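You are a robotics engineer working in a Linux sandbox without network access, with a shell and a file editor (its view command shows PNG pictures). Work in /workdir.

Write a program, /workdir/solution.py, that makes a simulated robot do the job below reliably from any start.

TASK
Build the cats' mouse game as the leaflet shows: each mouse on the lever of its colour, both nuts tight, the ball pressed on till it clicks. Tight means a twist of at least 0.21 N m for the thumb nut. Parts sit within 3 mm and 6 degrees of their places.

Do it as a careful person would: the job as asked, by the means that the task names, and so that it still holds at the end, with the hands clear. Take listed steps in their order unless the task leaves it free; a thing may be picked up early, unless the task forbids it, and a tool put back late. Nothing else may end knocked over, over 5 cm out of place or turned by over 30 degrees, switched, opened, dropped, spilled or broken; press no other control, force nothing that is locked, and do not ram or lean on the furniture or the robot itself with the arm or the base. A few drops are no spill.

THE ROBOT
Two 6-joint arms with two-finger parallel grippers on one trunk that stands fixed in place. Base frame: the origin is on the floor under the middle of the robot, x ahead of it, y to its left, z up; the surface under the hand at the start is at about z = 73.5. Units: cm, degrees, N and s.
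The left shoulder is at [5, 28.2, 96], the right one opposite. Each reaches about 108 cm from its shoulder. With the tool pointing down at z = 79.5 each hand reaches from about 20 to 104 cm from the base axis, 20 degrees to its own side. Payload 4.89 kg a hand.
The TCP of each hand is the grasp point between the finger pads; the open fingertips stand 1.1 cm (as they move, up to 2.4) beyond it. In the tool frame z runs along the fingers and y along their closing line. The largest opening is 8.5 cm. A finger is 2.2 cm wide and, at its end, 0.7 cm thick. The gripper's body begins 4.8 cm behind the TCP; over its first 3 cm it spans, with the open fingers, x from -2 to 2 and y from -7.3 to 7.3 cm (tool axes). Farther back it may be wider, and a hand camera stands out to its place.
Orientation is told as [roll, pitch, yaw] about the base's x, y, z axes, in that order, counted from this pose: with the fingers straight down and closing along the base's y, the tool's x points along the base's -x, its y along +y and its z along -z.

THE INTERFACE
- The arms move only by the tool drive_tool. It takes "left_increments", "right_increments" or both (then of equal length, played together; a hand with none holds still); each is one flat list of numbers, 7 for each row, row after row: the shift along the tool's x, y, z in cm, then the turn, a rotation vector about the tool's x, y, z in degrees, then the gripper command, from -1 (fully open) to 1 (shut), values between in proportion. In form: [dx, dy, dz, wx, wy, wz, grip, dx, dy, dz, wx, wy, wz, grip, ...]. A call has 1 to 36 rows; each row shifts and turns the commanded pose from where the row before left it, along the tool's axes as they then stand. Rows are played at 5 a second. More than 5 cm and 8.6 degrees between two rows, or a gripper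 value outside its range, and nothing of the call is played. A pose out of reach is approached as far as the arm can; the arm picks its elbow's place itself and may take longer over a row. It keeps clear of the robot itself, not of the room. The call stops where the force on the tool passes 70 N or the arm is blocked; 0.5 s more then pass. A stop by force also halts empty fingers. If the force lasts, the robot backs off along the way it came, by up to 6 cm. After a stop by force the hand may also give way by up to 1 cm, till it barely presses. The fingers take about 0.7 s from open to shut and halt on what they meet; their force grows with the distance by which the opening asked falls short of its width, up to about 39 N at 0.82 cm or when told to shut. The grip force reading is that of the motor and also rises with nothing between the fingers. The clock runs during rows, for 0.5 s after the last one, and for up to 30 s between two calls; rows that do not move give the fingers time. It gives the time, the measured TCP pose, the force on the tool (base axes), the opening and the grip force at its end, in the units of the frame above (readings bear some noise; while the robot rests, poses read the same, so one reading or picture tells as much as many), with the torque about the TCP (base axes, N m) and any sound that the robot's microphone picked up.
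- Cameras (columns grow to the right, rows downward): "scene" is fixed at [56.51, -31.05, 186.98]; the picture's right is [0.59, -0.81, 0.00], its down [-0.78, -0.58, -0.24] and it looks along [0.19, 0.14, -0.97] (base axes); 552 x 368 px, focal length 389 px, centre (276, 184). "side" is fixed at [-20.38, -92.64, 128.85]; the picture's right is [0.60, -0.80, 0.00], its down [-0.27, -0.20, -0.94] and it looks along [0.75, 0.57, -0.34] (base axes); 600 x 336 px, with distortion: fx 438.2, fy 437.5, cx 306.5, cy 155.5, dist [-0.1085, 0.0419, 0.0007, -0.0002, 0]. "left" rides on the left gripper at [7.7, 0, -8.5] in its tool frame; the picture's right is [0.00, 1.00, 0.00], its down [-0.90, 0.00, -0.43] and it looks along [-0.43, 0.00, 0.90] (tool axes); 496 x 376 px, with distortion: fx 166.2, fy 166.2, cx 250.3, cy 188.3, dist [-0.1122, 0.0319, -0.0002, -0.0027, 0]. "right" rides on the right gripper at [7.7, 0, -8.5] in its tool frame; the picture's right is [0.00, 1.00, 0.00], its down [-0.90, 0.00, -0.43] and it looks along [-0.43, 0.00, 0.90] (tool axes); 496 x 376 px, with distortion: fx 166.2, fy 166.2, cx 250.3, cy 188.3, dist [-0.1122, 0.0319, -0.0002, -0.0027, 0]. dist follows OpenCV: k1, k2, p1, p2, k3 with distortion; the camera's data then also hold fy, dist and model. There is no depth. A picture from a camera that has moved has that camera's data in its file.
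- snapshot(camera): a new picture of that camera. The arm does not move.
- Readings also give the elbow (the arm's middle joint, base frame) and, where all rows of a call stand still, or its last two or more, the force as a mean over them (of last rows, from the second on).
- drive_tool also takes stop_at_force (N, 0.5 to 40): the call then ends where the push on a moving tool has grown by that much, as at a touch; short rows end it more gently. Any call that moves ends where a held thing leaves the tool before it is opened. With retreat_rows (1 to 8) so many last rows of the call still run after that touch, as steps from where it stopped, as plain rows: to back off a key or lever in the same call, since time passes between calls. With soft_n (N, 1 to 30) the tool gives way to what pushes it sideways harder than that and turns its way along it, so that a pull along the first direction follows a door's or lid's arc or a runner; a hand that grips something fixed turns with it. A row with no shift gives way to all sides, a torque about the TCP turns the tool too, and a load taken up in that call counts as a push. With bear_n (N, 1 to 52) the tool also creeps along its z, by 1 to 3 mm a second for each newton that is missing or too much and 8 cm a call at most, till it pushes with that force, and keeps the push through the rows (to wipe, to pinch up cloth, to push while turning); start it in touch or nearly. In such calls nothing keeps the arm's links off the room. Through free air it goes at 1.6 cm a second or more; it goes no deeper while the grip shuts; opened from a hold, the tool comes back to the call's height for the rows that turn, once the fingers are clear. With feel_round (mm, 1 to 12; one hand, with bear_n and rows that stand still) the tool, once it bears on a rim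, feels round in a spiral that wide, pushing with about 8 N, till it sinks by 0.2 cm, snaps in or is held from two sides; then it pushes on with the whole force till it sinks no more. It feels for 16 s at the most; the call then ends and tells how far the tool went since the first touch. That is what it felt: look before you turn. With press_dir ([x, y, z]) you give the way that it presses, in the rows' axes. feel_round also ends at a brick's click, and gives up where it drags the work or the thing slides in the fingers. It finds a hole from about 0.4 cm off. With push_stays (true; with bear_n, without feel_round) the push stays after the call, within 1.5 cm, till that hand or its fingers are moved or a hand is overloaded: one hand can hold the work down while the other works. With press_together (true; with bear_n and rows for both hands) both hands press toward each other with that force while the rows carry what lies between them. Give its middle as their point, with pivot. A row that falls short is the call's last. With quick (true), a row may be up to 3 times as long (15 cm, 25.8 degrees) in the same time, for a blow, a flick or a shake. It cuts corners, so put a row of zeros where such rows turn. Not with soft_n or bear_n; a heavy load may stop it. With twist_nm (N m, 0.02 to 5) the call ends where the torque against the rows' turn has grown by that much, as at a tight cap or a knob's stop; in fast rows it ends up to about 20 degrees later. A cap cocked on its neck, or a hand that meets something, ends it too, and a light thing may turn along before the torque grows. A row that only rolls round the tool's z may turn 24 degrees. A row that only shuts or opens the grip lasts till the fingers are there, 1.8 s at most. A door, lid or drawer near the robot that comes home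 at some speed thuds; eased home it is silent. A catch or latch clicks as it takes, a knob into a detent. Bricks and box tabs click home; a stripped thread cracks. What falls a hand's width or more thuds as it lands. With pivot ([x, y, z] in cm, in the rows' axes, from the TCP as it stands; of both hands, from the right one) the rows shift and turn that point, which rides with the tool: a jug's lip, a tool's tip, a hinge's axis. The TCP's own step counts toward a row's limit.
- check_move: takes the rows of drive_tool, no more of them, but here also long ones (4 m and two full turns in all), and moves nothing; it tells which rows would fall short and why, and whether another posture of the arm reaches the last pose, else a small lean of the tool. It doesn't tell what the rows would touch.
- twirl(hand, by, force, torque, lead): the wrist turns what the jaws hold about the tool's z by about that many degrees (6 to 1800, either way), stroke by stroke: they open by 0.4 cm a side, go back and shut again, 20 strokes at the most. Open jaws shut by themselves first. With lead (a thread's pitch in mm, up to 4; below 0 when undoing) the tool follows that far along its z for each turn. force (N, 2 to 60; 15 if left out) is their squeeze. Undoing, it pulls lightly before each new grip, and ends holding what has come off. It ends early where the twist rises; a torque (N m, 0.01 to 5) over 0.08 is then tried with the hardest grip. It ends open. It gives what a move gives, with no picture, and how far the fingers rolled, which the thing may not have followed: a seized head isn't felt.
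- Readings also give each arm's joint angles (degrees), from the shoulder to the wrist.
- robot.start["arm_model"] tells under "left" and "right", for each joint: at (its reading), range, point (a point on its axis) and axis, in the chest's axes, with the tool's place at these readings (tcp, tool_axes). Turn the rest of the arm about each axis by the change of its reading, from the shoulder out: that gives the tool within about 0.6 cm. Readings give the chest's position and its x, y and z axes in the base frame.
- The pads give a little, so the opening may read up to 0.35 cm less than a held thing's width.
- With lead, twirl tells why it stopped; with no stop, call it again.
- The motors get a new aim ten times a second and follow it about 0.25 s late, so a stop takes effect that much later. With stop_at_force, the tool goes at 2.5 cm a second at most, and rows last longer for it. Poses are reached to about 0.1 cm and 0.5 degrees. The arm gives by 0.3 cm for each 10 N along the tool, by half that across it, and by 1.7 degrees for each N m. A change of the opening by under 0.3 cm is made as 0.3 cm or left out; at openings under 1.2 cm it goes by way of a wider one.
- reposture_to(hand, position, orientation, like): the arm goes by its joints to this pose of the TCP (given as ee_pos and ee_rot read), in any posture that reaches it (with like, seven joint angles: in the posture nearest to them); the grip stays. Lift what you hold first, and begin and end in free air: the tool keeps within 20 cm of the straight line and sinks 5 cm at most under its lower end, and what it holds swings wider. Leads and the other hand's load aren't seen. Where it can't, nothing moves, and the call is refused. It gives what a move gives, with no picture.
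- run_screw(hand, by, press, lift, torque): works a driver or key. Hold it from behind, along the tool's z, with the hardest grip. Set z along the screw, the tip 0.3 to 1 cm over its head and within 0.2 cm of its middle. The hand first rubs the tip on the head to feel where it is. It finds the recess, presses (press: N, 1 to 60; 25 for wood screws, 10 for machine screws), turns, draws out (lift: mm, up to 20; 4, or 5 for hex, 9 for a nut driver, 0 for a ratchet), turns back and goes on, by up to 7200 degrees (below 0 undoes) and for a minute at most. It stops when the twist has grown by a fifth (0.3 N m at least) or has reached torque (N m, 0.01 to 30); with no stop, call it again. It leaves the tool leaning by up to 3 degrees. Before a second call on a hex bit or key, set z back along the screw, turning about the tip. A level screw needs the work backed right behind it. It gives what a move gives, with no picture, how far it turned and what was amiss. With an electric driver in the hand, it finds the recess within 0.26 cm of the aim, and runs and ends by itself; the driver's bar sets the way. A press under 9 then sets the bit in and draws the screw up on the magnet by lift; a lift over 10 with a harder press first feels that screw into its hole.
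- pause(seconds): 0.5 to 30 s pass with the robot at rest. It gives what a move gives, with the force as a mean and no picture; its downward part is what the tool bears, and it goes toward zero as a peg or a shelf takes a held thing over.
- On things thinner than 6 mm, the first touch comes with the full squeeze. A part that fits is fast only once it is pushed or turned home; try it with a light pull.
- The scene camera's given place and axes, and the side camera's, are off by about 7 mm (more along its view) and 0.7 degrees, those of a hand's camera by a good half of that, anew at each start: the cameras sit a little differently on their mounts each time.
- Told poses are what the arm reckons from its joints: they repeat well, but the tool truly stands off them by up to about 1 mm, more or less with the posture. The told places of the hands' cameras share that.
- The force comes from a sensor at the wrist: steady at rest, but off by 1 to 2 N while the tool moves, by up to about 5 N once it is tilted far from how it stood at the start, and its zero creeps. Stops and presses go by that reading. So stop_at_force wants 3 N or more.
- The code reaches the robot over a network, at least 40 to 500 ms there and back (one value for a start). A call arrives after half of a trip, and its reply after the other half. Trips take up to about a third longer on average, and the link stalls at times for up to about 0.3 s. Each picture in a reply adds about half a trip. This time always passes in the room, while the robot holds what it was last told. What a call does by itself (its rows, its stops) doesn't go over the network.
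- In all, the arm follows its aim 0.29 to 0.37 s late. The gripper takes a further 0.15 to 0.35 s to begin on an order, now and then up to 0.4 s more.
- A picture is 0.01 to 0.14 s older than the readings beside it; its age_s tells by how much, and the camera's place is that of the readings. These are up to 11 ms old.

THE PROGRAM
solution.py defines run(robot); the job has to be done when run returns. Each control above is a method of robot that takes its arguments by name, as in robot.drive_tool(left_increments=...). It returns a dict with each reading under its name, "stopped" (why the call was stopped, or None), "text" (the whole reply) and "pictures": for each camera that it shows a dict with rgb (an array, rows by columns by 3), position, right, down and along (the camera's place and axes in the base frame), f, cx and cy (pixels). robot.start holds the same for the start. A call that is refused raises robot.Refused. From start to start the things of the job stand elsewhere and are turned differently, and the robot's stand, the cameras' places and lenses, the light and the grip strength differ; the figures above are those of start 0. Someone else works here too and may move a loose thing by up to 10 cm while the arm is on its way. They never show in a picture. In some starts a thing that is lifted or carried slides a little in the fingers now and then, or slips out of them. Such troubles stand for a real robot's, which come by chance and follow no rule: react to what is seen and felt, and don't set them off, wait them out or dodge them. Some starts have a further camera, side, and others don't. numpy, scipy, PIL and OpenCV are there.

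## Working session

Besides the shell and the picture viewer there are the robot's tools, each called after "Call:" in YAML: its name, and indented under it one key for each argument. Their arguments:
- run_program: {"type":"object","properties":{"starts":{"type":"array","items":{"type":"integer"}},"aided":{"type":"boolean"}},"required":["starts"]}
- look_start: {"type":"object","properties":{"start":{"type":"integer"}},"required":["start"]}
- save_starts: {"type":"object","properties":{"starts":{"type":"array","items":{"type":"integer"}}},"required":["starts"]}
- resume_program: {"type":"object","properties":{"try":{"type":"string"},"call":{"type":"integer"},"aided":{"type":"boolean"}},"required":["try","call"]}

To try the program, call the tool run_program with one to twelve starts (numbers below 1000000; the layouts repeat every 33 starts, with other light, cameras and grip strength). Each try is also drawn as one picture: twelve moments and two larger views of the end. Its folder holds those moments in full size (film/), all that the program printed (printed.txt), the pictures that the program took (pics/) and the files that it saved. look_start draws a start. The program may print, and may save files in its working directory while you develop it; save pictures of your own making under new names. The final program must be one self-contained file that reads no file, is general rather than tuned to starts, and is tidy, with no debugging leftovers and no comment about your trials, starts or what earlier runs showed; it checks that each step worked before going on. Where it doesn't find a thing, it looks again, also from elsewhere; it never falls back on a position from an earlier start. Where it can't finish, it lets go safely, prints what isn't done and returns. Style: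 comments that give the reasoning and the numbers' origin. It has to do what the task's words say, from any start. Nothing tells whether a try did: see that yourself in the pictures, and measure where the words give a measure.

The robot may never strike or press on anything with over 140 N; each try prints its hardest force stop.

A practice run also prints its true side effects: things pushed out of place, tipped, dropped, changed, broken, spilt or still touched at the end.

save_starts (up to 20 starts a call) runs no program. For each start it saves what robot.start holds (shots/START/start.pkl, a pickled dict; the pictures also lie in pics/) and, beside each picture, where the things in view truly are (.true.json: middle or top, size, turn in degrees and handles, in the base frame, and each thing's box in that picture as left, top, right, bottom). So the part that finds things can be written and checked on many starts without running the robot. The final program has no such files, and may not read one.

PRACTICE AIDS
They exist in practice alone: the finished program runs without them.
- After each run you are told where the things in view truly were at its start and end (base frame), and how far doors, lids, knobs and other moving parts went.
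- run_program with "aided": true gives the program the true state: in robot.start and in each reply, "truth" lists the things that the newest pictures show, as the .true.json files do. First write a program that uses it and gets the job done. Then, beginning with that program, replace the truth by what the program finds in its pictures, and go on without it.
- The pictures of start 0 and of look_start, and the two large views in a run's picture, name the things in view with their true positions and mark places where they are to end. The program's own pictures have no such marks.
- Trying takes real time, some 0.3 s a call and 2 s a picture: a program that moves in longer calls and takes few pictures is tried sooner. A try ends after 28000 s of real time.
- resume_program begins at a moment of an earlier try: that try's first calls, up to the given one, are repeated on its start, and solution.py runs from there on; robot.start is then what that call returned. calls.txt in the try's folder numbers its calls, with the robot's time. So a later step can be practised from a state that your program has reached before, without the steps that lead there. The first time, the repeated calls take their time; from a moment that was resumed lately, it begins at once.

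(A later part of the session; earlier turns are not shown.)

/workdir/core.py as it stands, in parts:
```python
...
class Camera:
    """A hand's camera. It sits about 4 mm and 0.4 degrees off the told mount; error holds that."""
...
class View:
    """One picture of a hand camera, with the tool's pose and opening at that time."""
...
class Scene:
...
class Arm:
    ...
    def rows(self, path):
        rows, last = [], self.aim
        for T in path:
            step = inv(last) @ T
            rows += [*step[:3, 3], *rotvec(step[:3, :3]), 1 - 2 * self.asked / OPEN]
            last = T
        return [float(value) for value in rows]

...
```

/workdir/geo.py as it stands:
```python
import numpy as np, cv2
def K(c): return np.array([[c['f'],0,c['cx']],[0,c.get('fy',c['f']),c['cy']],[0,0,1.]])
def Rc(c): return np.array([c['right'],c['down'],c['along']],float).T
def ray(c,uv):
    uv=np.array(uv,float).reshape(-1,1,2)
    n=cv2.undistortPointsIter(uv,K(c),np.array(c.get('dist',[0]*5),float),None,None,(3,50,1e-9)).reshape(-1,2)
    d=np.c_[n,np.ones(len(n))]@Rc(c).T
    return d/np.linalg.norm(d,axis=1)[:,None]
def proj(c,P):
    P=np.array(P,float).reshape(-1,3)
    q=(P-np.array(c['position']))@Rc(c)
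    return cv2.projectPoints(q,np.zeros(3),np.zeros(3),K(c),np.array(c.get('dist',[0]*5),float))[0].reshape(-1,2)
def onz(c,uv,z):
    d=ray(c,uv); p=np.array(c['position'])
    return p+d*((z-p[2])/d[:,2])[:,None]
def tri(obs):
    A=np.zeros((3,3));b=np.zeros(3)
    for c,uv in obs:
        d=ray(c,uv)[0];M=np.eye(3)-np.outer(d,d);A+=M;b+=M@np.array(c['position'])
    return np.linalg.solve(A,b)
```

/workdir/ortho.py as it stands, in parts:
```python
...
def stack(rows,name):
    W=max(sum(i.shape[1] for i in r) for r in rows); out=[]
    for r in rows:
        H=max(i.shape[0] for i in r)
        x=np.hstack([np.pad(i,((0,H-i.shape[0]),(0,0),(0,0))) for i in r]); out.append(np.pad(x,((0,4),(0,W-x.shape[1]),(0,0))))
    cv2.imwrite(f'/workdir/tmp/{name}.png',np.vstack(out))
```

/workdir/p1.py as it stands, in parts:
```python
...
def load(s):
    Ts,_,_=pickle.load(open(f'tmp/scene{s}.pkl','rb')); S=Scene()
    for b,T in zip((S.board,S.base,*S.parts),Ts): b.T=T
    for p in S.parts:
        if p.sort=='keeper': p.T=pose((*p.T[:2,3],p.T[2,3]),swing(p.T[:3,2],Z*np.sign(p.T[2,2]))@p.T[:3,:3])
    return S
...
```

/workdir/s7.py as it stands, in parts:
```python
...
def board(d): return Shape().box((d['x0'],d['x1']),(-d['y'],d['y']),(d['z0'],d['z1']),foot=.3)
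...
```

Call:
run_program:
  starts: [8,2,22]
  aided: true

```text
start 8: the program ran to its end; ended at 556 s after 300 calls; force stops 0; side effects: mg mouse yellow is still touched; picture: runs/009_start8/film.png
truly, at the start (base frame, cm): beech base middle [88.7, -18.0, 83.8], turned -90.0 degrees; red lever middle [91.0, 13.8, 75.7], turned -90.0 degrees; red mouse middle [78.2, -39.4, 76.6], turned -171.0 degrees; yellow lever middle [91.0, 6.3, 75.7], turned -90.0 degrees; yellow mouse middle [74.7, 14.3, 76.6], turned -157.0 degrees; green lever middle [91.0, -42.3, 75.7], turned -90.0 degrees; green mouse middle [77.2, -51.6, 76.6], turned 178.0 degrees; blue lever middle [91.0, -49.8, 75.7], turned -90.0 degrees; blue mouse middle [78.2, 6.3, 76.6], turned -90.0 degrees; keeper bar middle [80.4, 21.1, 75.0], turned -179.0 degrees; back wall middle [97.4, -60.5, 77.1], turned -30.0 degrees; side block middle [63.4, -4.8, 76.2], turned -124.0 degrees; side block middle [63.5, 18.2, 76.2], turned -4.0 degrees; cheese lid middle [72.1, -18.6, 75.0], turned -90.0 degrees; beige sisal drum middle [79.8, 27.7, 76.3], turned 90.0 degrees; teal sisal drum middle [64.6, -40.9, 76.0], turned -32.0 degrees
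truly, at the end (base frame, cm): beech base middle [82.3, -18.1, 83.8], turned -90.0 degrees; red lever middle [80.7, -6.2, 78.6], turned -90.0 degrees; red mouse middle [86.8, -6.2, 80.7], turned -172.0 degrees; yellow lever middle [68.7, 13.8, 75.7], turned -86.0 degrees; yellow mouse middle [74.8, 14.3, 77.9], turned -158.0 degrees; green lever middle [80.7, -16.1, 78.6], turned -90.0 degrees; green mouse middle [77.2, -51.6, 76.6], turned 178.0 degrees; blue lever middle [80.6, -21.1, 78.6], turned -90.0 degrees; blue mouse middle [78.2, 6.3, 76.6], turned -90.0 degrees; keeper bar middle [76.5, -13.9, 79.7], turned -76.0 degrees; back wall middle [97.4, -60.5, 77.1], turned -30.0 degrees; side block middle [63.4, -4.8, 76.2], turned -124.0 degrees; side block middle [63.5, 18.2, 76.2], turned -4.0 degrees; cheese lid middle [78.0, -71.8, 74.1], turned -180.0 degrees; beige sisal drum middle [79.8, 27.7, 76.3], turned 90.0 degrees; teal sisal drum middle [64.5, -40.9, 76.0], turned -32.0 degrees
-0.1] M [ 0.04 -0.15  0.01] True
[263]    lower [-0.   -0.11  0.  ] short 0.33 lag [-0.05  0.04] F [-0.9 -0.3  0.1] M [ 0.05 -0.11  0.  ] True
[266]    lower [ 0.1  -0.06  0.  ] short 0.32 lag [ 0.   -0.05] F [-0.6  0.  -0.6] M [ 0.02 -0.09  0.  ] True
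[269]    lower [0.21 0.07 0.  ] short 0.41 lag [-0.06  0.  ] F [-2.5 -0.5 -1.1] M [ 0.02 -0.09  0.  ] True
[272]    lower [0.13 0.18 0.  ] short 0.36 lag [ 0.1  -0.04] F [-3.9 -1.6  0. ] M [-0.02 -0.04  0.  ] True
[275]    lower [0.   0.22 0.  ] short 0.33 lag [0.06 0.05] F [-0.7  0.2 -0.2] M [-0.02 -0.13  0.01] True
[278]    lower [-0.13  0.18  0.  ] short 0.44 lag [0.14 0.  ] F [ 1.2 -1.2 -0.9] M [ 0.03 -0.17  0.  ] True
[281]    lower [-0.21  0.07  0.  ] short 0.37 lag [0.04 0.02] F [ 4.4 -0.3  0.7] M [ 0.04 -0.2   0.01] True
[284]    lower [-0.21 -0.07  0.  ] short 0.34 lag [0.02 0.06] F [2.8 0.8 0.2] M [ 0.07 -0.22  0.01] True
[287]    lower [-0.13 -0.18  0.  ] short 0.33 lag [-0.04 -0.04] F [0.3 0.1 0. ] M [ 0.02 -0.19  0.01] True
[290]    lower [-0.   -0.22  0.  ] short 0.34 lag [-0.09 -0.02] F [-1.1 -0.6  0.1] M [ 0.07 -0.15  0.  ] True
[293]    lower [ 0.13 -0.18  0.  ] short 0.34 lag [-0.01 -0.01] F [-1.7  0.1 -0.2] M [ 0.03 -0.1   0.  ] True
[296]    lower [ 0.21 -0.07  0.  ] short 0.33 lag [-0.02 -0.02] F [-1.5 -0.3 -0.8] M [ 0.06 -0.12  0.  ] True
[300]    set down [-0.02  0.07  1.23] stopped in row 10 (right hand): the force on the tool changed by as much as was asked; the commanded pose now lies on the row's line, as far along as the tool got
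Setback: the yellow mouse does not go in.
Traceback (most recent call last):
  File "solution.py", line 1662, in run
    try: f(robot)
         ~^^^^^^^
  File "solution.py", line 1608, in run
    builder.persist(builder.build_in, step)
    ~~~~~~~~~~~~~~~^^^^^^^^^^^^^^^^^^^^^^^^
  File "solution.py", line 1593, in persist
    return action(*arguments)
  File "solution.py", line 1573, in build_in
    raise Setback(f"the {part.name} does not go in")
<run_path>.Setback: the yellow mouse does not go in
Traceback (most recent call last):
  File "solution.py", line 1662, in run
    try: f(robot)
         ~^^^^^^^
  File "solution.py", line 1608, in run
    builder.persist(builder.build_in, step)
    ~~~~~~~~~~~~~~~^^^^^^^^^^^^^^^^^^^^^^^^
  File "solution.py", line 1593, in persist
    return action(*arguments)
  File "solution.py", line 1573, in build_in
    raise Setback(f"the {part.name} does not go in")
<run_path>.Setback: the yellow mouse does not go in

start 2: the program ran to its end; ended at 227 s after 110 calls; force stops 0; side effects: none; picture: runs/009_start2/film.png
truly, at the start (base frame, cm): beech base middle [93.7, -3.0, 83.8], turned -90.0 degrees; red lever middle [96.0, 28.8, 75.7], turned -90.0 degrees; red mouse middle [68.1, -46.1, 75.7], turned -65.0 degrees; yellow lever middle [96.0, 21.3, 75.7], turned -90.0 degrees; yellow mouse middle [69.6, 23.3, 75.7], turned -158.0 degrees; green lever middle [96.0, -27.3, 75.7], turned -90.0 degrees; green mouse middle [81.2, -39.0, 76.6], turned -95.0 degrees; blue lever middle [96.0, -34.8, 75.7], turned -90.0 degrees; blue mouse middle [93.9, 46.1, 75.7], turned -136.0 degrees; keeper bar middle [93.8, 38.1, 75.0], turned 1.0 degrees; back wall middle [93.0, -42.5, 77.1], turned 0.0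 degrees; side block middle [73.9, 14.8, 77.1], turned 0.0 degrees; side block middle [79.4, 14.8, 77.1], turned 0.0 degrees; cheese lid middle [77.1, -3.6, 75.0], turned -90.0 degrees; beige sisal drum middle [75.5, 50.6, 75.5], turned -163.0 degrees; teal sisal drum middle [70.5, -23.8, 76.2], turned -133.0 degrees
truly, at the end (base frame, cm): beech base middle [93.7, -3.0, 83.8], turned -90.0 degrees; red lever middle [96.0, 28.8, 75.7], turned -90.0 degrees; red mouse middle [68.1, -46.1, 75.7], turned -65.0 degrees; yellow lever middle [96.0, 21.3, 75.7], turned -90.0 degrees; yellow mouse middle [69.6, 23.3, 75.7], turned -158.0 degrees; green lever middle [96.0, -27.3, 75.7], turned -90.0 degrees; green mouse middle [81.2, -39.0, 76.6], turned -95.0 degrees; blue lever middle [96.0, -34.8, 75.7], turned -90.0 degrees; blue mouse middle [93.9, 46.1, 75.7], turned -136.0 degrees; keeper bar middle [93.8, 38.1, 75.0], turned 1.0 degrees; back wall middle [93.0, -42.5, 77.1], turned 0.0 degrees; side block middle [73.9, 14.8, 77.1], turned 0.0 degrees; side block middle [79.4, 14.8, 77.1], turned 0.0 degrees; cheese lid middle [77.1, -3.6, 75.0], turned -90.0 degrees; beige sisal drum middle [75.5, 50.6, 75.5], turned -163.0 degrees; teal sisal drum middle [70.5, -23.8, 76.2], turned -133.0 degrees
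[55] ===== surveyed ('', '') t=80
[62] take pink ball left angles [ 1.46 25.    3.27] shift [ 0.02  0.02 -0.04] 0.3deg merit 0.98
[65]    width 2.48 4.0 off [-0.09 -0.06  0.12] [ 0.07  0.   -0.06] F [1.8 0.9 2.2] None
Setback: the pink ball was not gripped as planned.
[74] take pink ball left angles [ 7.66 29.73  9.82] shift [ 0.01  0.   -0.05] 0.5deg merit 0.98
[77]    width 2.52 4.0 off [-0.04  0.1   0.1 ] [-0.05  0.01  0.16] F [1.6 1.4 2.7] None
Setback: the pink ball was not gripped as planned.
[89] take pink ball right angles [-2.5  20.07  2.2 ] shift [ 0.05  0.06 -0.04] 1.1deg merit 0.98
[92]    width 2.48 4.0 off [-0.09 -0.08  0.07] [-0.07  0.07  0.19] F [ 0.  -1.   2.7] None
Setback: the pink ball was not gripped as planned.
[105] take pink ball right angles [ 3.25 20.03  5.43] shift [ 0.02  0.03 -0.07] 1.1deg merit 0.98
[108]    width 2.48 4.0 off [-0.01 -0.06  0.11] [-0.2   0.05 -0.4 ] F [0.4 0.3 0.3] None
Setback: the pink ball was not gripped as planned.
Traceback (most recent call last):
  File "solution.py", line 1662, in run
    try: f(robot)
         ~^^^^^^^
  File "solution.py", line 1605, in run
    builder.persist(builder.fetch_base)
    ~~~~~~~~~~~~~~~^^^^^^^^^^^^^^^^^^^^
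  File "solution.py", line 1598, in persist
    raise Setback("too many setbacks")
<run_path>.Setback: too many setbacks
Traceback (most recent call last):
  File "solution.py", line 1662, in run
    try: f(robot)
         ~^^^^^^^
  File "solution.py", line 1605, in run
    builder.persist(builder.fetch_base)
    ~~~~~~~~~~~~~~~^^^^^^^^^^^^^^^^^^^^
  File "solution.py", line 1598, in persist
    raise Setback("too many setbacks")
<run_path>.Setback: too many setbacks

start 22: the program ran to its end; ended at 770 s after 457 calls; force stops 0; side effects: mg mouse yellow is still touched; picture: runs/009_start22/film.png
truly, at the start (base frame, cm): beech base middle [88.7, -18.0, 83.8], turned -90.0 degrees; red lever middle [91.0, 13.8, 75.7], turned -90.0 degrees; red mouse middle [62.9, -46.4, 74.8], turned 91.0 degrees; yellow lever middle [91.0, 6.3, 75.7], turned -90.0 degrees; yellow mouse middle [78.2, 12.3, 76.6], turned -90.0 degrees; green lever middle [91.0, -42.3, 75.7], turned -90.0 degrees; green mouse middle [78.2, -48.3, 76.6], turned -90.0 degrees; blue lever middle [91.0, -49.8, 75.7], turned -90.0 degrees; blue mouse middle [62.3, 20.8, 74.8], turned 93.0 degrees; keeper bar middle [84.3, 29.6, 74.8], turned 41.0 degrees; back wall middle [88.0, -57.5, 77.1], turned 0.0 degrees; side block middle [63.9, -1.5, 76.2], turned -172.0 degrees; side block middle [74.4, -0.2, 77.1], turned 0.0 degrees; cheese lid middle [72.1, -18.6, 75.0], turned -90.0 degrees; beige sisal drum middle [71.0, 8.0, 76.4], turned -90.0 degrees; teal sisal drum middle [64.6, -27.1, 76.0], turned 98.0 degrees
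truly, at the end (base frame, cm): beech base middle [82.3, -18.3, 83.8], turned -90.0 degrees; red lever middle [80.7, -6.3, 78.6], turned -90.0 degrees; red mouse middle [86.8, -6.3, 80.7], turned 91.0 degrees; yellow lever middle [71.1, 12.8, 75.7], turned -74.0 degrees; yellow mouse middle [78.4, 12.2, 77.9], turned -90.0 degrees; green lever middle [80.6, -16.3, 78.6], turned -90.0 degrees; green mouse middle [78.2, -48.3, 76.6], turned -90.0 degrees; blue lever middle [80.6, -21.2, 78.6], turned -90.0 degrees; blue mouse middle [62.3, 20.8, 74.8], turned 93.0 degrees; keeper bar middle [76.8, -14.0, 79.7], turned -77.0 degrees; back wall middle [88.0, -57.5, 77.1], turned 0.0 degrees; side block middle [63.9, -1.5, 76.2], turned -172.0 degrees; side block middle [65.9, 39.7, 76.2], turned 15.0 degrees; cheese lid middle [85.9, -68.3, 74.1], turned -180.0 degrees; beige sisal drum middle [71.0, 7.9, 76.4], turned -90.0 degrees; teal sisal drum middle [64.6, -27.1, 76.0], turned 98.0 degrees
 0.05 -0.01] F [3.8 1.6 1.5] M [-0.1  -0.09 -0.02] True
[420]    lower [-0.   -0.11  0.  ] short 0.45 lag [-0.02  0.06] F [1.7 0.8 1.8] M [-0.05 -0.04  0.  ] True
[423]    lower [ 0.1  -0.06  0.  ] short 0.45 lag [-0.05 -0.09] F [0.5 0.7 0.7] M [-0.08 -0.02 -0.01] True
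[426]    lower [0.21 0.07 0.  ] short 0.43 lag [-0.05  0.02] F [0.1 0.4 1.3] M [-0.06 -0.04 -0.02] True
[429]    lower [0.13 0.18 0.  ] short 0.46 lag [0.02 0.01] F [0.1 0.9 0.9] M [-0.14  0.   -0.01] True
[432]    lower [0.   0.22 0.  ] short 0.46 lag [0.06 0.  ] F [0.8 0.8 1.1] M [-0.08  0.04 -0.01] True
[435]    lower [-0.13  0.18  0.  ] short 0.42 lag [ 0.1  -0.04] F [0.9 0.6 1. ] M [-0.11 -0.05 -0.03] True
[438]    lower [-0.21  0.07  0.  ] short 0.47 lag [ 0.14 -0.02] F [3.5 0.9 1. ] M [-0.02 -0.07 -0.02] True
[441]    lower [-0.21 -0.07  0.  ] short 0.47 lag [-0.03  0.07] F [4.  1.3 1.4] M [-0.08 -0.07 -0.02] True
[444]    lower [-0.13 -0.18  0.  ] short 0.46 lag [-0.08 -0.05] F [3.4 1.6 1.4] M [-0.13 -0.06 -0.01] True
[447]    lower [-0.   -0.22  0.  ] short 0.44 lag [-0.1   0.01] F [0.3 1.  1.1] M [-0.12 -0.01 -0.03] True
[450]    lower [ 0.13 -0.18  0.  ] short 0.46 lag [-0.11  0.08] F [-3.3  0.6 -0.7] M [-0.05  0.04 -0.01] True
[453]    lower [ 0.21 -0.07  0.  ] short 0.46 lag [ 0.03 -0.08] F [-3.2  0.6  1.2] M [-0.12  0.03 -0.02] True
[457]    set down [0.13 0.11 1.41] stopped in row 10 (right hand): the force on the tool changed by as much as was asked; the commanded pose now lies on the row's line, as far along as the tool got
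Setback: the yellow mouse does not go in.
Traceback (most recent call last):
  File "solution.py", line 1662, in run
    try: f(robot)
         ~^^^^^^^
  File "solution.py", line 1608, in run
    builder.persist(builder.build_in, step)
    ~~~~~~~~~~~~~~~^^^^^^^^^^^^^^^^^^^^^^^^
  File "solution.py", line 1593, in persist
    return action(*arguments)
  File "solution.py", line 1573, in build_in
    raise Setback(f"the {part.name} does not go in")
<run_path>.Setback: the yellow mouse does not go in
Traceback (most recent call last):
  File "solution.py", line 1662, in run
    try: f(robot)
         ~^^^^^^^
  File "solution.py", line 1608, in run
    builder.persist(builder.build_in, step)
    ~~~~~~~~~~~~~~~^^^^^^^^^^^^^^^^^^^^^^^^
  File "solution.py", line 1593, in persist
    return action(*arguments)
  File "solution.py", line 1573, in build_in
    raise Setback(f"the {part.name} does not go in")
<run_path>.Setback: the yellow mouse does not go in
```

```bash
cd /workdir && head -62 runs/009_start8/printed.txt | cut -c1-230; grep -v lower runs/009_start22/printed.txt | head -40 | cut -c1-200
```

```text
[55] ===== surveyed ('', '') t=79
[63] take cheese lid right angles [ 0.08  0.15 89.84] shift [-0.01  0.02 -0.  ] 0.1deg merit 0.97
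[66]    width 5.6 5.6 off [-0.05  0.01 -0.04] [-0.08  0.05 -0.34] F [-0.2 -0.2  0.2] None
[68]    set down [ 0.08  0.05 -0.04] stopped in row 12 (right hand): the force on the tool changed by as much as was asked; the commanded pose now lies on the row's line, as far along as the tool got
[74] base [ 88.61 -18.    74.42] -0.15 0.72
[77] take beech base right angles [-0.14 -0.01 -0.12] shift [ 0.02 -0.01  0.05] 0.1deg merit 0.82
[80]    width 2.76 2.75 off [ 0.03 -0.04 -0.02] [-0.06  0.09  0.22] F [-0.2  0.4  0.1] None
[81]    drag None [-0.5  0.1 -3.3]
[87] base [ 82.14 -18.23  74.33] -0.09 0.74
[87] ===== step ('lever', 'red') t=186
[92] plan red lever [90.95 13.77 75.7 ] merit 0.86 lean 0 flat True 0.9
[95] take red lever left angles [ 0.14 -5.11 -0.2 ] shift [-0.    0.03  0.08] 0.2deg merit 0.95
[98]    width 2.0 2.0 off [ 0.14 -0.08 -0.08] [-0.36  0.29 -0.2 ] F [0.2 0.5 0.1] None
[100]    line up [0.   0.2  0.16] [-0.03 -0.61 -0.27] held [-0.04  0.   -0.02] [0.   0.64 0.06] base [0.16 0.08 0.12] [-0.03  0.12  0.  ] sup [0.68 0.71] lag [ 0.02  0.   -0.02]
[102]    line up [-0.01  0.02 -0.03] [-0.05  0.4   0.22] held [-0.04  0.   -0.03] [0.06 0.54 0.08] base [-0.03 -0.    0.14] [-0.05  0.23 -0.04] sup [0.68 0.71] lag [ 0.01 -0.02  0.01]
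[105]    lower [0 0 0] short 0.17 lag [0.03 0.02] F [0.  0.6 0.2] M [-0.12  0.01 -0.01] True
[108]    seated [-0.01  0.03  0.05] [ 0.28 -0.25  0.09] sup 0.82 0.79 base moved [ 0.01 -0.03  0.1 ]
[108] ===== step ('lever', 'yellow') t=227
[112] plan yellow lever [90.97  6.26 75.72] merit 0.89 lean 0 flat True 1.1
[115] take yellow lever left angles [  0.11 -14.83  -0.22] shift [-0.02  0.03  0.12] 0.2deg merit 0.95
[118]    width 2.0 2.0 off [ 0.03 -0.06 -0.03] [-0.11 -0.13 -0.37] F [0.  0.9 0.8] None
[120]    line up [0.06 0.   0.16] [-0.14  0.48  0.4 ] held [-0.05 -0.01  0.01] [-0.06 -0.49 -0.06] base [-0.01  0.05  0.18] [-0.    0.22  0.02] sup [0.71 0.68] lag [-0.08  0.06  0.02]
[122]    line up [-0.02 -0.03 -0.01] [ 0.25  0.06 -0.21] held [-0.05 -0.01  0.02] [-0.02 -0.47 -0.07] base [0.   0.   0.17] [-0.    0.19  0.02] sup [0.68 0.68] lag [-0.06  0.09  0.02]
[125]    lower [0 0 0] short 0.18 lag [-0.03  0.1 ] F [0.3 0.5 1.3] M [-0.13  0.04 -0.04] True
[128]    seated [0.02 0.02 0.07] [-0.16 -0.24  0.04] sup 0.86 0.76 base moved [-0.01 -0.01  0.14]
[128] ===== step ('lever', 'green') t=261
[133] plan green lever [ 90.91 -42.37  75.68] merit 0.87 lean 0 flat True 0.0
[136] take green lever right angles [ 0.14  0.06 -0.08] shift [0.02 0.03 0.02] 0.1deg merit 0.93
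[139]    width 2.0 2.0 off [-0.02  0.07 -0.06] [-0.14  0.06 -0.12] F [-1.5  0.   0. ] None
[141]    line up [-0.08  0.05  0.1 ] [0.11 0.11 0.48] held [-0.08  0.01  0.01] [0.12 0.19 0.4 ] base [-0.01 -0.    0.07] [-0.11  0.2  -0.01] sup [0.71 0.76] lag [ 0.   -0.04 -0.01]
[143]    line up [0.05 0.04 0.01] [ 0.12  0.15 -0.05] held [-0.08  0.01  0.03] [0.16 0.17 0.4 ] base [-0.01  0.01  0.07] [-0.13  0.23 -0.02] sup [0.7  0.73] lag [-0.06 -0.08 -0.01]
[146]    lower [0 0 0] short 0.11 lag [ 0.04 -0.  ] F [-1.2 -0.1 -0.1] M [ 0.02 -0.2   0.03] True
[149]    seated [0.02 0.05 0.06] [ 0.2  -0.81  0.2 ] sup 0.87 0.74 base moved [-0.01 -0.03  0.04]
[149] ===== step ('lever', 'blue') t=304
[153] plan blue lever [ 90.9  -49.87  75.68] merit 0.87 lean 0 flat True 0.7
[156] take blue lever right angles [ 0.16 -0.02 -0.05] shift [0.03 0.03 0.02] 0.2deg merit 0.94
[159]    width 2.0 2.0 off [-0.03  0.02 -0.05] [ 0.14 -0.02 -0.15] F [-1.4  0.  -0.2] None
[161]    line up [0.03 0.09 0.02] [-0.22  0.12  0.5 ] held [-0.11  0.01 -0.03] [0.04 0.27 0.39] base [0.03 0.02 0.07] [-0.07  0.26  0.02] sup [0.64 0.77] lag [-0.1  -0.07  0.04]
[163]    line up [-0.04  0.02  0.02] [-0.18  0.15 -0.  ] held [-0.11  0.01 -0.03] [0.06 0.29 0.38] base [-0.03 -0.03  0.06] [-0.04  0.3  -0.01] sup [0.66 0.78] lag [-0.08 -0.13  0.01]
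[166]    lower [0 0 0] short 0.12 lag [-0.03 -0.03] F [-1.6 -0.4  0.4] M [ 0.07 -0.25  0.01] True
[169]    seated [-0.02  0.03  0.06] [ 0.35 -1.17  0.12] sup 0.85 0.75 base moved [-0.02  0.03  0.07]
[169] ===== step ('keeper', 'brown') t=342
[174] plan brown keeper [80.41 21.1  74.98] merit 0.74 lean 0 flat True 2.4
[177] take brown keeper left angles [0.05 9.85 0.8 ] shift [-0.02  0.   -0.01] 0.1deg merit 0.90
[180]    width 2.4 2.4 off [0.11 0.03 0.  ] [0.23 0.05 0.1 ] F [ 0.3  0.6 -0.8] None
[182]    line up [-0.11  0.01  0.2 ] [ 0.51  0.37 -0.13] held [-0.07 -0.   -0.05] [-0.01  0.64  0.08] base [ 0.03 -0.    0.16] [-0.15  0.25 -0.13] sup [0.78 0.82] lag [-0.01 -0.01  0.02]
[184]    line up [-0.    0.01 -0.03] [ 0.08 -0.11 -0.19] held [-0.07  0.   -0.05] [-0.01  0.63  0.08] base [ 0.   -0.02  0.14] [-0.19  0.11 -0.05] sup [0.74 0.82] lag [-0.02 -0.03  0.02]
[187]    lower [0 0 0] short 0.04 lag [-0.02  0.04] F [-0.6  0.1  0.1] M [-0.14 -0.1   0.01] True
[190]    seated [-0.    0.07  0.08] [-0.55 -0.34 -0.36] sup 0.89 0.81 base moved [ 0.01 -0.01  0.12]
[190] ===== step ('mouse', 'red') t=383
[195] plan red mouse [ 78.07 -39.4   76.66] merit 0.81 lean 0 flat True 0.7
[198] take red mouse right angles [-0.11 -4.91 72.57] shift [-0.    0.04 -0.04] 0.8deg merit 0.78
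[201]    width 2.64 2.7 off [-0.01 -0.11  0.01] [0.34 0.09 0.43] F [-0.6  0.1  0.1] None
[203]    line up [ 0.09 -0.02  0.14] [ 0.64 -0.14  0.09] held [-0.03  0.01 -0.03] [ 0.06  0.14 -0.01] base [-0.09  0.11  0.01] [ 0.13 -0.11  0.19] sup [0.78 0.5  0.77] lag [-0.05 -0.1  -0.01]
[205]    line up [-0.04 -0.02 -0.04] [ 0.01  0.09 -0.45] held [-0.03  0.03 -0.08] [ 0.33  0.32 -0.03] base [-0.    0.01  0.  ] [-0.02 -0.12 -0.03] sup [0.78 0.52 0.78] lag [ 0.01 -0.11 -0.06]
[208]    lower [0 0 0] short 1.69 lag [ 0.01 -0.07] F [-0.6  0.1 -0.3] M [ 0.   -0.09  0.01] True
[211]    lower [0.1  0.05 0.  ] short 1.56 lag [-0.02  0.02] F [-0.5  0.2 -1. ] M [-0.02 -0.07  0.  ] True
[214]    lower [0.   0.11 0.  ] short 1.62 lag [ 0.04 -0.01] F [-0.4 -0.2 -0.3] M [ 0.04 -0.05  0.01] True
[217]    lower [-0.1   0.05  0.  ] short 1.72 lag [-0.07  0.02] F [-0.8  0.2  0.3] M [-0.03 -0.07  0.  ] True
[220]    lower [-0.1  -0.05  0.  ] short 1.74 lag [ 0.04 -0.05] F [-0.7  0.2  0.7] M [-0.02 -0.07  0.  ] True
[223]    lower [-0.   -0.11  0.  ] short 0.26 lag [0.   0.04] F [-0.3  0.3  1.1] M [-0.01 -0.07  0.01] True
[226]    lower [ 0.1  -0.06  0.  ] short 0.22 lag [-0.02  0.04] F [-0.6  0.1  0.5] M [ 0.02 -0.09  0.  ] True
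[55] ===== surveyed ('', '') t=71
[66] take white block left angles [ 0.03 -0.03 -0.6 ] shift [0.06 0.02 0.12] 0.2deg merit 0.90
[69]    width 5.6 5.6 off [-0.04 -0.04 -0.06] [0.27 0.17 0.  ] F [ 0.3 -0.1  0.6] None
[71]    set down [0.05 0.05 0.14] stopped in row 12 (left hand): the force on the tool changed by as much as was asked; the commanded pose now lies on the row's line, as far along as the tool got
[81] take cheese lid right angles [ 0.09 -0.02 89.89] shift [-0.02  0.01  0.  ] 0.1deg merit 0.23
Setback: the cheese lid is not where it was.
[92] take cheese lid right angles [-0.19  0.17 89.26] shift [-0.02  0.01  0.01] 0.2deg merit 0.94
[95]    width 5.6 5.6 off [-0.02 -0.01 -0.08] [-0.11  0.07  0.14] F [-0.1  0.6 -0.1] None
[97]    set down [-0.06  0.05  0.05] stopped in row 12 (right hand): the force on the tool changed by as much as was asked; the commanded pose now lies on the row's line, as far along as the tool got
[103] base [ 88.63 -18.12  74.47] -0.13 0.79
[106] take beech base right angles [-0.17 -0.   -0.12] shift [0.02 0.01 0.1 ] 0.2deg merit 0.87
[109]    width 2.75 2.75 off [-0.   -0.02 -0.01] [0.37 0.1  0.12] F [0.3 2.4 0.3] None
[110]    drag None [ 1.2  0.3 -2.3]
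[116] base [ 82.23 -18.37  74.35] -0.2 0.78
[116] ===== step ('lever', 'red') t=240
[121] plan red lever [90.99 13.63 75.72] merit 0.88 lean 0 flat True 0.9
[124] take red lever left angles [ 0.11 -5.02 -0.14] shift [0.02 0.03 0.11] 0.1deg merit 0.95
[127]    width 2.0 2.0 off [ 0.08 -0.01  0.01] [0.1  0.28 0.04] F [ 0.5 -0.5 -0.3] None
[129]    line up [0.02 0.05 0.14] [ 0.27 -0.32  0.21] held [-0.01 -0.02 -0.03] [-0.03  0.62  0.35] base [0.1  0.02 0.15] [ 0.03  0.21 -0.05] sup [0.73 0.72] lag [ 0.07 -0.    0.02]
[131]    line up [ 0.05 -0.03  0.07] [-0.24  0.17  0.18] held [-0.01 -0.02 -0.02] [-0.01  0.62  0.33] base [0.03 0.02 0.17] [ 0.05  0.24 -0.02] sup [0.74 0.72] lag [ 0.06  0.05 -0.02]
[133]    line up [ 0.04  0.08 -0.03] [-0.27  0.15  0.17] held [-0.01 -0.02 -0.03] [-0.01  0.59  0.31] base [-0.02 -0.01  0.17] [0.01 0.2  0.01] sup [0.73 0.71] lag [-0.01 -0.03 -0.01]
[135]    line up [-0.06 -0.03  0.01] [ 0.31 -0.29 -0.4 ] held [-0.01 -0.01 -0.02] [-0.08  0.6   0.3 ] base [-0.   -0.01  0.16] [0.02 0.2  0.03] sup [0.73 0.71] lag [ 0.04 -0.02 -0.02]
[141]    seated [-0.01  0.   -0.02] [-0.82 -0.67 -0.28] sup 0.83 0.82 base moved [-0.02 -0.01  0.15]
[141] ===== step ('lever', 'yellow') t=282
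[145] plan yellow lever [90.98  6.13 75.73] merit 0.88 lean 0 flat True 1.1
[148] take yellow lever left angles [  0.09 -14.95  -0.17] shift [-0.01  0.04  0.16] 0.2deg merit 0.95
[151]    width 2.0 2.0 off [ 0.01 -0.04  0.09] [ 0.15  0.05 -0.23] F [ 0.5 -0.8  0.1] None
[153]    line up [0.04 0.1  0.14] [-0.21  0.26  0.24] held [-0.07 -0.03 -0.01] [-0.13 -0.17  0.17] base [0.04 0.05 0.19] [ 0.11  0.06 -0.02] sup [0.7  0.65] lag [-0.04 -0.02  0.05]
[155]    line up [-0.04 -0.04  0.03] [-0.17  0.29  0.28] held [-0.07 -0.04 -0.01] [-0.07 -0.22  0.17] base [-0.02 -0.02  0.19] [0.1  0.06 0.01] sup [0.72 0.68] lag [ 0.   -0.01  0.01]
[157]    line up [ 0.04 -0.05 -0.02] [ 0.43 -0.57 -0.24] held [-0.05 -0.03  0.01] [-0.04  0.16  0.16] base [-0.01  0.03  0.18] [ 0.11  0.03 -0.01] sup [0.71 0.67] lag [-0.05  0.05  0.05]
[159]    line up [-0.06  0.07 -0.02] [-0.23  0.27 -0.24] held [-0.07 -0.04  0.01] [-0.1  -0.11  0.16] base [ 0.01 -0.04  0.19] [0.07 0.12 0.02] sup [0.71 0.69] lag [ 0.01 -0.05  0.06]
[165]    seated [-0.06  0.03  0.11] [-0.59 -0.41 -0.47] sup 0.89 0.79 base moved [-0.01 -0.01  0.17]
[165] ===== step ('lever', 'green') t=315
[170] plan green lever [ 90.92 -42.47  75.7 ] merit 0.88 lean 0 flat True 0.0
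[173] take green lever right angles [ 0.12  0.01 -0.17] shift [-0.    0.03  0.05] 0.1deg merit 0.95
[176]    width 2.0 2.0 off [ 0.07  0.03 -0.02] [-0.22  0.01 -0.03] F [0.  0.6 0.8] None
[178]    line up [-0.05  0.05  0.17] [0.24 0.27 0.22] held [-0.06  0.03 -0.02] [ 0.16 -0.01  0.26] base [-0.02  0.04  0.13] [-0.12  0.16 -0.06] sup [0.76 0.75] lag [-0.02 -0.04 -0.05]
[180]    line up [ 0.01 -0.01  0.01] [-0.14 -0.01 -0.2 ] held [-0.06  0.03 -0.03] [0.16 0.02 0.25] base [-0.01  0.    0.1 ] [-0.16  0.18 -0.01] sup [0.74 0.76] lag [-0.04 -0.02 -0.1 ]
[186]    seated [-0.01  0.01  0.06] [ 0.94 -1.05 -0.01] sup 0.86 0.81 base moved [-0.   -0.03  0.09]
[186] ===== step ('lever', 'blue') t=355
```

```bash
cd /workdir && cat > lg.py <<'E'
import pickle,sys
from core import *
np.set_printoptions(precision=2,suppress=True,linewidth=220)
def loadlog(run): return pickle.load(open(f'/workdir/runs/{run}/marks.pkl','rb'))
def view_of(run,entry,cams=None):
    n,_,k,e=entry; p=dict(e['picture']); p['rgb']=cv2.imread(f'/workdir/runs/{run}/views/{n}.png')[:,:,::-1].copy()
    a=e['state']['arms'][0 if k['camera']=='left' else 1]
    if cams is not None and k['camera'] in cams: c=cams[k['camera']]
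    else:
        c=Camera(); c.error=a[2].copy(); c.woods=[a[3]]*9 if a[3] is not None else []
        if cams is not None: cams[k['camera']]=c
    v=View(p,c,e['opening']); v.n=n; v.hand=k['camera']; v.state=e['state']; v.truth=e.get('truth'); return v
def getviews(run,ns):
    M,L=loadlog(run); D={l[0]:l for l in L}; cams={}
    return [view_of(run,D[n],cams) for n in ns]
def scene_of(st):
    S=Scene()
    for p,v in zip((S.base,*S.parts),st['parts']): p.T,p.held,p.on_base,p.flat,p.merit=v
    S.board.T=st['board']; return S
if __name__=='__main__':
    M,L=loadlog(sys.argv[1]); a,b=int(sys.argv[2]),int(sys.argv[3])
    for n,name,k,e in L:
        if a<=n<=b:
            if name=='snapshot': print(n,'snap',k['camera']); continue
            h=k.get('hand') or ('left' if 'left_increments' in k else 'right'); rows=np.reshape(k.get(h+'_increments',[0]*7),(-1,7))
            print(n,name[:5],h[0],len(rows),rows[:,:6].sum(0),{x:y for x,y in k.items() if 'incr' not in x},f"t{e['time']:.1f}",np.array(e[h+'_ee_pos']),np.array(e[h+'_ee_rot']),'w',e[h+'_width'],'F',np.array(e[h+'_ft_force']),(e['stopped'] or '')[:int(sys.argv[4]) if len(sys.argv)>4 else 0],e.get('sound',''))
E
python3 lg.py 009_start8 203 212; python3 - <<'E'
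from lg import *
M,L=loadlog('009_start8')
print([l for l in L if l[0]==223][0][3]['text'])
print([l for l in L if l[0]==223][0][3].keys())
for l in L:
    t=l[3].get('text','')
    for x in t.split('\n'):
        if any(w in x for w in('sound','click','thud','heard')): print(l[0],x)
E
```

```text
203 snap right
204 drive r 1 [-0.02 -0.09 -0.14 -0.04 -0.65 -0.09] {} t415.6 [86.69 -6.33 83.23] [ 0.2 -5.4 75.4] w 2.64 F [-0.6  0.1 -0.5]  
205 snap right
206 drive r 1 [ 0.03  0.03  0.04 -0.05  0.01  0.46] {} t417.1 [86.63 -6.35 83.26] [ 0.2 -5.4 74.9] w 2.64 F [-0.7  0.1 -1. ]  
207 drive r 1 [ 0.  0.  0. -0. -0.  0.] {} t418.1 [86.62 -6.35 83.24] [ 0.2 -5.4 74.9] w 2.64 F [-0.7  0.3 -1. ]  
208 drive r 9 [ 0.24 -0.01  2.54  0.    0.   -0.  ] {'stop_at_force': 4} t419.7 [86.61 -6.34 82.72] [ 0.2 -5.4 74.9] w 2.64 F [-0.6  0.1 -0.3]  
209 drive r 1 [-0.1   0.03 -0.34  0.11  0.06  0.37] {} t420.8 [86.54 -6.26 83.17] [ 0.1 -5.4 74.4] w 2.64 F [-0.7  0.  -0.8]  
210 drive r 1 [-0.08 -0.08  0.01  0.    0.    0.  ] {} t421.8 [86.69 -6.15 83.11] [ 0.2 -5.4 74.4] w 2.64 F [-1.  -0.3 -0.8]  
211 drive r 8 [ 0.22 -0.    2.33  0.    0.   -0.  ] {'stop_at_force': 4} t423.4 [86.67 -6.2  82.59] [ 0.2 -5.3 74.4] w 2.64 F [-0.5  0.2 -1. ]  
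212 drive r 1 [-0.02 -0.03 -0.35  0.07 -0.04 -0.13] {} t424.4 [86.66 -6.19 82.94] [ 0.2 -5.4 74.4] w 2.64 F [-0.6  0.3 -0.8]  
time: 438.4
left_ee_pos: [54.85, 46.83, 105.32]
left_ee_rot: [0.3, -0.1, 0.3]
left_ft_force: [-0.1, 0.4, -0.5]
left_moment: [-0.07, -0.04, -0.01]
left_width: 4.0
left_gripper_force: 0.0
left_joint angles: [-21.4, -1.3, 0.0, 104.6, 103.4, 90.3, -21.1]
left_elbow: [5.29, 41.0, 138.5]
right_ee_pos: [86.6, -6.34, 81.29]
right_ee_rot: [-0.2, -5.1, 74.4]
right_ft_force: [-0.3, 0.3, 1.1]
right_moment: [-0.01, -0.07, 0.01]
right_width: 2.64
right_gripper_force: 43.1
right_joint angles: [13.9, 63.0, 0.0, 42.3, 108.0, 85.7, -60.4]
right_elbow: [42.6, -32.2, 115.3]
right joints allow a turn about the tool's z of: [230.0, -110.0]
chest position: [0.02, -0.02, 95.99]
chest axes: [[1.0, 0.0, 0.0], [0.0, 1.0, 0.0], [0.0, 0.0, 1.0]]
hardest press of base, trunk or arm so far: 52 N
stops so far: 1
stopped in row 8 (right hand): the force on the tool changed by as much as was asked; the commanded pose now lies on the row's line, as far along as the tool got
dict_keys(['stopped', 'time', 'left_ee_pos', 'left_ee_rot', 'left_ft_force', 'left_moment', 'left_width', 'left_gripper_force', 'left_joint angles', 'left_elbow', 'right_ee_pos', 'right_ee_rot', 'right_ft_force', 'right_moment', 'right_width', 'right_gripper_force', 'right_joint angles', 'right_elbow', "right joints allow a turn about the tool's z of", 'chest position', 'chest axes', 'hardest press of base, trunk or arm so far', 'stops so far', 'stopped in row 8 (right hand)', 'text'])
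```

View /workdir/runs/009_start2/film.png

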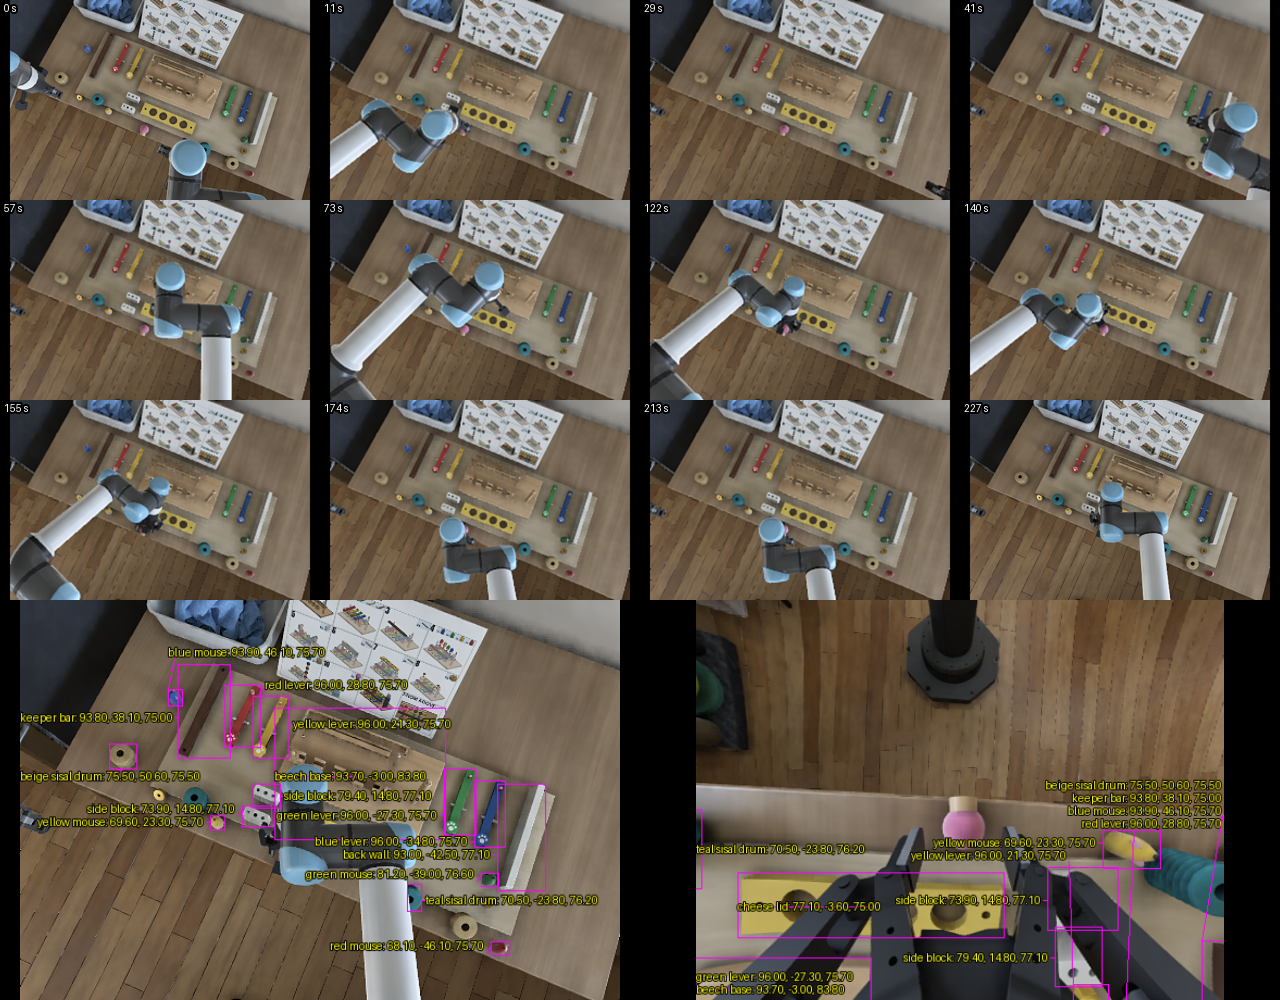

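```bash
cd /workdir && python3 - <<'E'
from lg import *
for run in('009_start8','009_start22','009_start2'):
    M,L=loadlog(run); last=None
    for l in L:
        if l[1]=='snapshot': continue
        v=(l[3].get('hardest press of base, trunk or arm so far'),l[3].get('stops so far'))
        if v!=last: print(run,l[0],v,l[3]['stopped'],l[3]['left_ee_pos'],l[3]['right_ee_pos'],l[3]['right_ee_rot'],l[3]['left_ee_rot'])
        last=v
    print(set(k for l in L for k in l[3])-set(L[0][3]))
E
python3 lg.py 009_start8 55 75 | cut -c1-200
```

```text
009_start8 1 (None, None) None [70.22, 30.73, 99.33] [54.95, -46.98, 104.99] [0.1, -0.2, 0.0] [-0.1, 0.0, 0.0]
009_start8 20 ('52 N', 1) stopped in row 5 (left hand): the arm was blocked (forearm on something outside); the commanded pose is now the measured one [80.0, 46.8, 98.96] [55.01, -46.93, 105.02] [0.0, 0.0, 0.0] [-0.3, 0.3, -0.7]
{'truth', 'stopped in row 12 (right hand)', "left joints allow a turn about the tool's z of", 'stopped in row 8 (right hand)', 'picture', 'stops so far', 'stopped in row 10 (left hand)', 'text', 'the left forearm leant on something, up to 57 N', 'right_mean force', 'taken', 'stopped in row 5 (left hand)', 'left_mean force', 'stopped in row 9 (left hand)', 'stopped in row 4 (right hand)', 'stopped in row 10 (right hand)', 'state', 'stopped in row 3 (right hand)', 'hardest press of base, trunk or arm so far', 'stopped in row 9 (right hand)', 'opening'}
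009_start22 1 (None, None) None [66.8, 29.72, 105.66] [55.04, -46.95, 105.02] [0.2, 0.0, -0.1] [0.0, -0.1, 0.0]
009_start22 20 (None, 1) stopped in row 5 (left hand): the arm was blocked (forearm on something outside); the commanded pose is now the measured one [79.94, 46.74, 99.02] [55.03, -46.93, 105.04] [0.0, 0.0, -0.1] [-0.2, 0.1, -0.3]
{'stopped in row 5 (right hand)', 'truth', 'stopped in row 12 (right hand)', 'the left forearm leant on something, up to 25 N', "left joints allow a turn about the tool's z of", 'stopped in row 8 (right hand)', 'picture', 'stops so far', 'stopped in row 10 (left hand)', 'text', 'right_mean force', 'taken', 'stopped in row 5 (left hand)', 'left_mean force', 'stopped in row 9 (left hand)', 'stopped in row 4 (right hand)', 'stopped in row 10 (right hand)', 'state', 'stopped in row 12 (left hand)', 'stopped in row 3 (right hand)', 'stopped in row 9 (right hand)', 'opening'}
009_start2 1 (None, None) None [65.07, 39.6, 102.35] [54.95, -47.02, 105.07] [0.2, 0.0, 0.0] [0.0, 0.0, -0.1]
{'truth', 'right_mean force', "left joints allow a turn about the tool's z of", 'taken', 'state', 'picture', 'left_mean force', 'opening'}
55 snap left
56 drive l 15 [ 45.18  25.13  -6.     0.     0.   -65.  ] {} t113.4 [ 54.97  46.98 105.05] [-0.1 -0.1 -0.2] w 8.53 F [ 0.3  0.6 -0.1]  
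57 drive r 11 [-12.54  28.34  20.11   0.     0.     0.  ] {} t117.3 [ 67.41 -18.78  84.92] [0.  0.4 0.1] w 8.53 F [-0.4 -0.4 -0.2]  
58 snap right
59 drive r 16 [  -0.58   -6.42    0.02    0.42   -0.4  -119.9 ] {} t121.8 [ 74.27 -22.45  84.95] [ -0.1   0.1 120. ] w 8.53 F [-0.8 -0.1 -0.2]  
60 snap right
61 drive r 7 [-4.38  0.82  3.42 -0.04  0.06 30.16] {} t126.7 [ 72.07 -18.44  81.57] [ 0.   0.1 90. ] w 7.24 F [-0.2 -0.7  0. ]  
62 drive r 2 [0. 0. 0. 0. 0. 0.] {} t127.9 [ 72.07 -18.44  81.57] [ 0.   0.1 90. ] w 7.24 F [-0.4 -0.7  0.3]  
63 snap right
64 drive r 1 [ 0.14  0.05  0.61 -0.08  0.05  0.16] {} t129.3 [ 72.08 -18.57  80.94] [ 0.   0.1 89.4] w 7.24 F [-0.6 -0.4 -0.1]  
65 drive r 9 [-0.01 -0.    4.5   0.    0.    0.  ] {'stop_at_force': 4} t132.0 [ 72.03 -18.62  76.4 ] [ 0.   0.1 89.5] w 7.24 F [-0.3 -0.3  0. ]  
66 drive r 2 [0. 0. 0. 0. 0. 0.] {} t134.4 [ 72.03 -18.63  76.42] [ 0.   0.1 89.5] w 5.6 F [-0.2 -0.2  0.2]  
67 drive r 30 [ 32.2  -35.92  -4.06  -0.04  -0.21  89.84] {} t141.3 [ 77.61 -71.85  80.48] [ 0.   0.1 -0.3] w 5.6 F [-0.7 -0.3 -0.6]  
68 drive r 12 [-0.31  0.08  5.53  0.   -0.1  -0.3 ] {'stop_at_force': 4} t144.7 [ 77.99 -71.72  75.51] [ 0.   0.1 -0.3] w 5.6 F [-0.5 -0.5  1. ]  
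69 drive r 2 [0. 0. 0. 0. 0. 0.] {} t146.5 [ 77.97 -71.73  75.51] [ 0.4 -0.3 -0.3] w 7.24 F [-0.2 -0.2  0. ]  
70 drive r 4 [ 0.01  0.   -5.   -0.   -0.   -0.  ] {} t148.2 [ 77.94 -71.74  80.55] [ 0.4 -0.3 -0.3] w 7.24 F [-0.3 -0.4 -0.5]  
71 drive r 23 [-4.93 55.64 -8.49  0.   -0.1  -0.3 ] {} t153.8 [ 82.87 -16.09  89.09] [ 0.1 -0.2  0. ] w 8.53 F [-0.8  0.1  0.1]  
72 snap right
73 drive r 17 [  -0.62   -8.11    0.1    -0.11    0.3  -120.  ] {} t158.4 [ 91.43 -20.91  88.96] [ -0.2   0.  120.3] w 8.53 F [-0.8 -0.2  0.1]  
74 snap right
75 drive r 17 [  0.35   5.21   4.79   0.     0.   120.15] {} t164.1 [ 85.68 -18.48  84.13] [-0.3 -0.2  0. ] w 4.36 F [-0.4 -0.2 -0.2]  
```

```bash
cd /workdir && python3 - <<'E'
from lg import *
from ortho import stack
M,L=loadlog('009_start8')
for l in L[16:24]:
    if l[1]!='snapshot': print(l[0],l[3]['left_ee_pos'],l[3]['left_elbow'],l[3]['left_joint angles'],l[3]['left_ft_force'])
import glob
ims=[cv2.imread(f) for f in ['runs/009_start8/pics/000_scene.png','start0/pics/000_side.png','runs/009_start8/pics/000_left.png','runs/009_start8/views/21.png']]
print([i is None for i in ims], len(glob.glob('shots/*/pics/*side.png')))
stack([ims[:2],ims[2:]],'a')
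E
grep -l -i "blocked" runs/008*/calls.txt runs/008*/printed.txt; sed -n 17,22p runs/009_start8/calls.txt; ls runs/009_start8/film
```

```text
17 [80.01, 37.02, 99.1] [30.41, 44.11, 130.71] [-6.7, 35.2, 0.0, 65.8, 100.9, 89.7, -6.7] [-0.2, -0.4, 0.0]
19 [79.99, 37.06, 98.98] [30.41, 44.11, 130.71] [-6.6, 35.2, 0.0, 65.9, 101.0, 89.9, -6.7] [-0.2, 0.0, 0.0]
20 [80.0, 46.8, 98.96] [30.0, 47.31, 130.72] [-14.2, 35.3, 0.0, 65.6, 100.6, 89.8, -14.9] [0.0, 0.3, -0.2]
22 [54.99, 47.02, 104.93] [5.58, 41.1, 138.52] [-21.6, -0.9, 0.0, 104.7, 103.8, 90.0, -21.8] [0.4, 0.1, -0.3]
23 [54.98, 47.0, 104.97] [5.69, 41.11, 138.49] [-21.6, -0.8, 0.0, 104.5, 103.5, 90.1, -21.8] [0.1, -0.2, 0.3]
[False, False, False, False] 33
17 19.9 s drive_tool
18 20.1 s snapshot
19 21.3 s drive_tool
20 23.9 s drive_tool
21 24.1 s snapshot
22 26.5 s drive_tool
00_0s.png
01_26s.png
02_44s.png
03_72s.png
04_129s.png
05_164s.png
06_211s.png
07_252s.png
08_314s.png
09_397s.png
10_464s.png
11_556s.png
```

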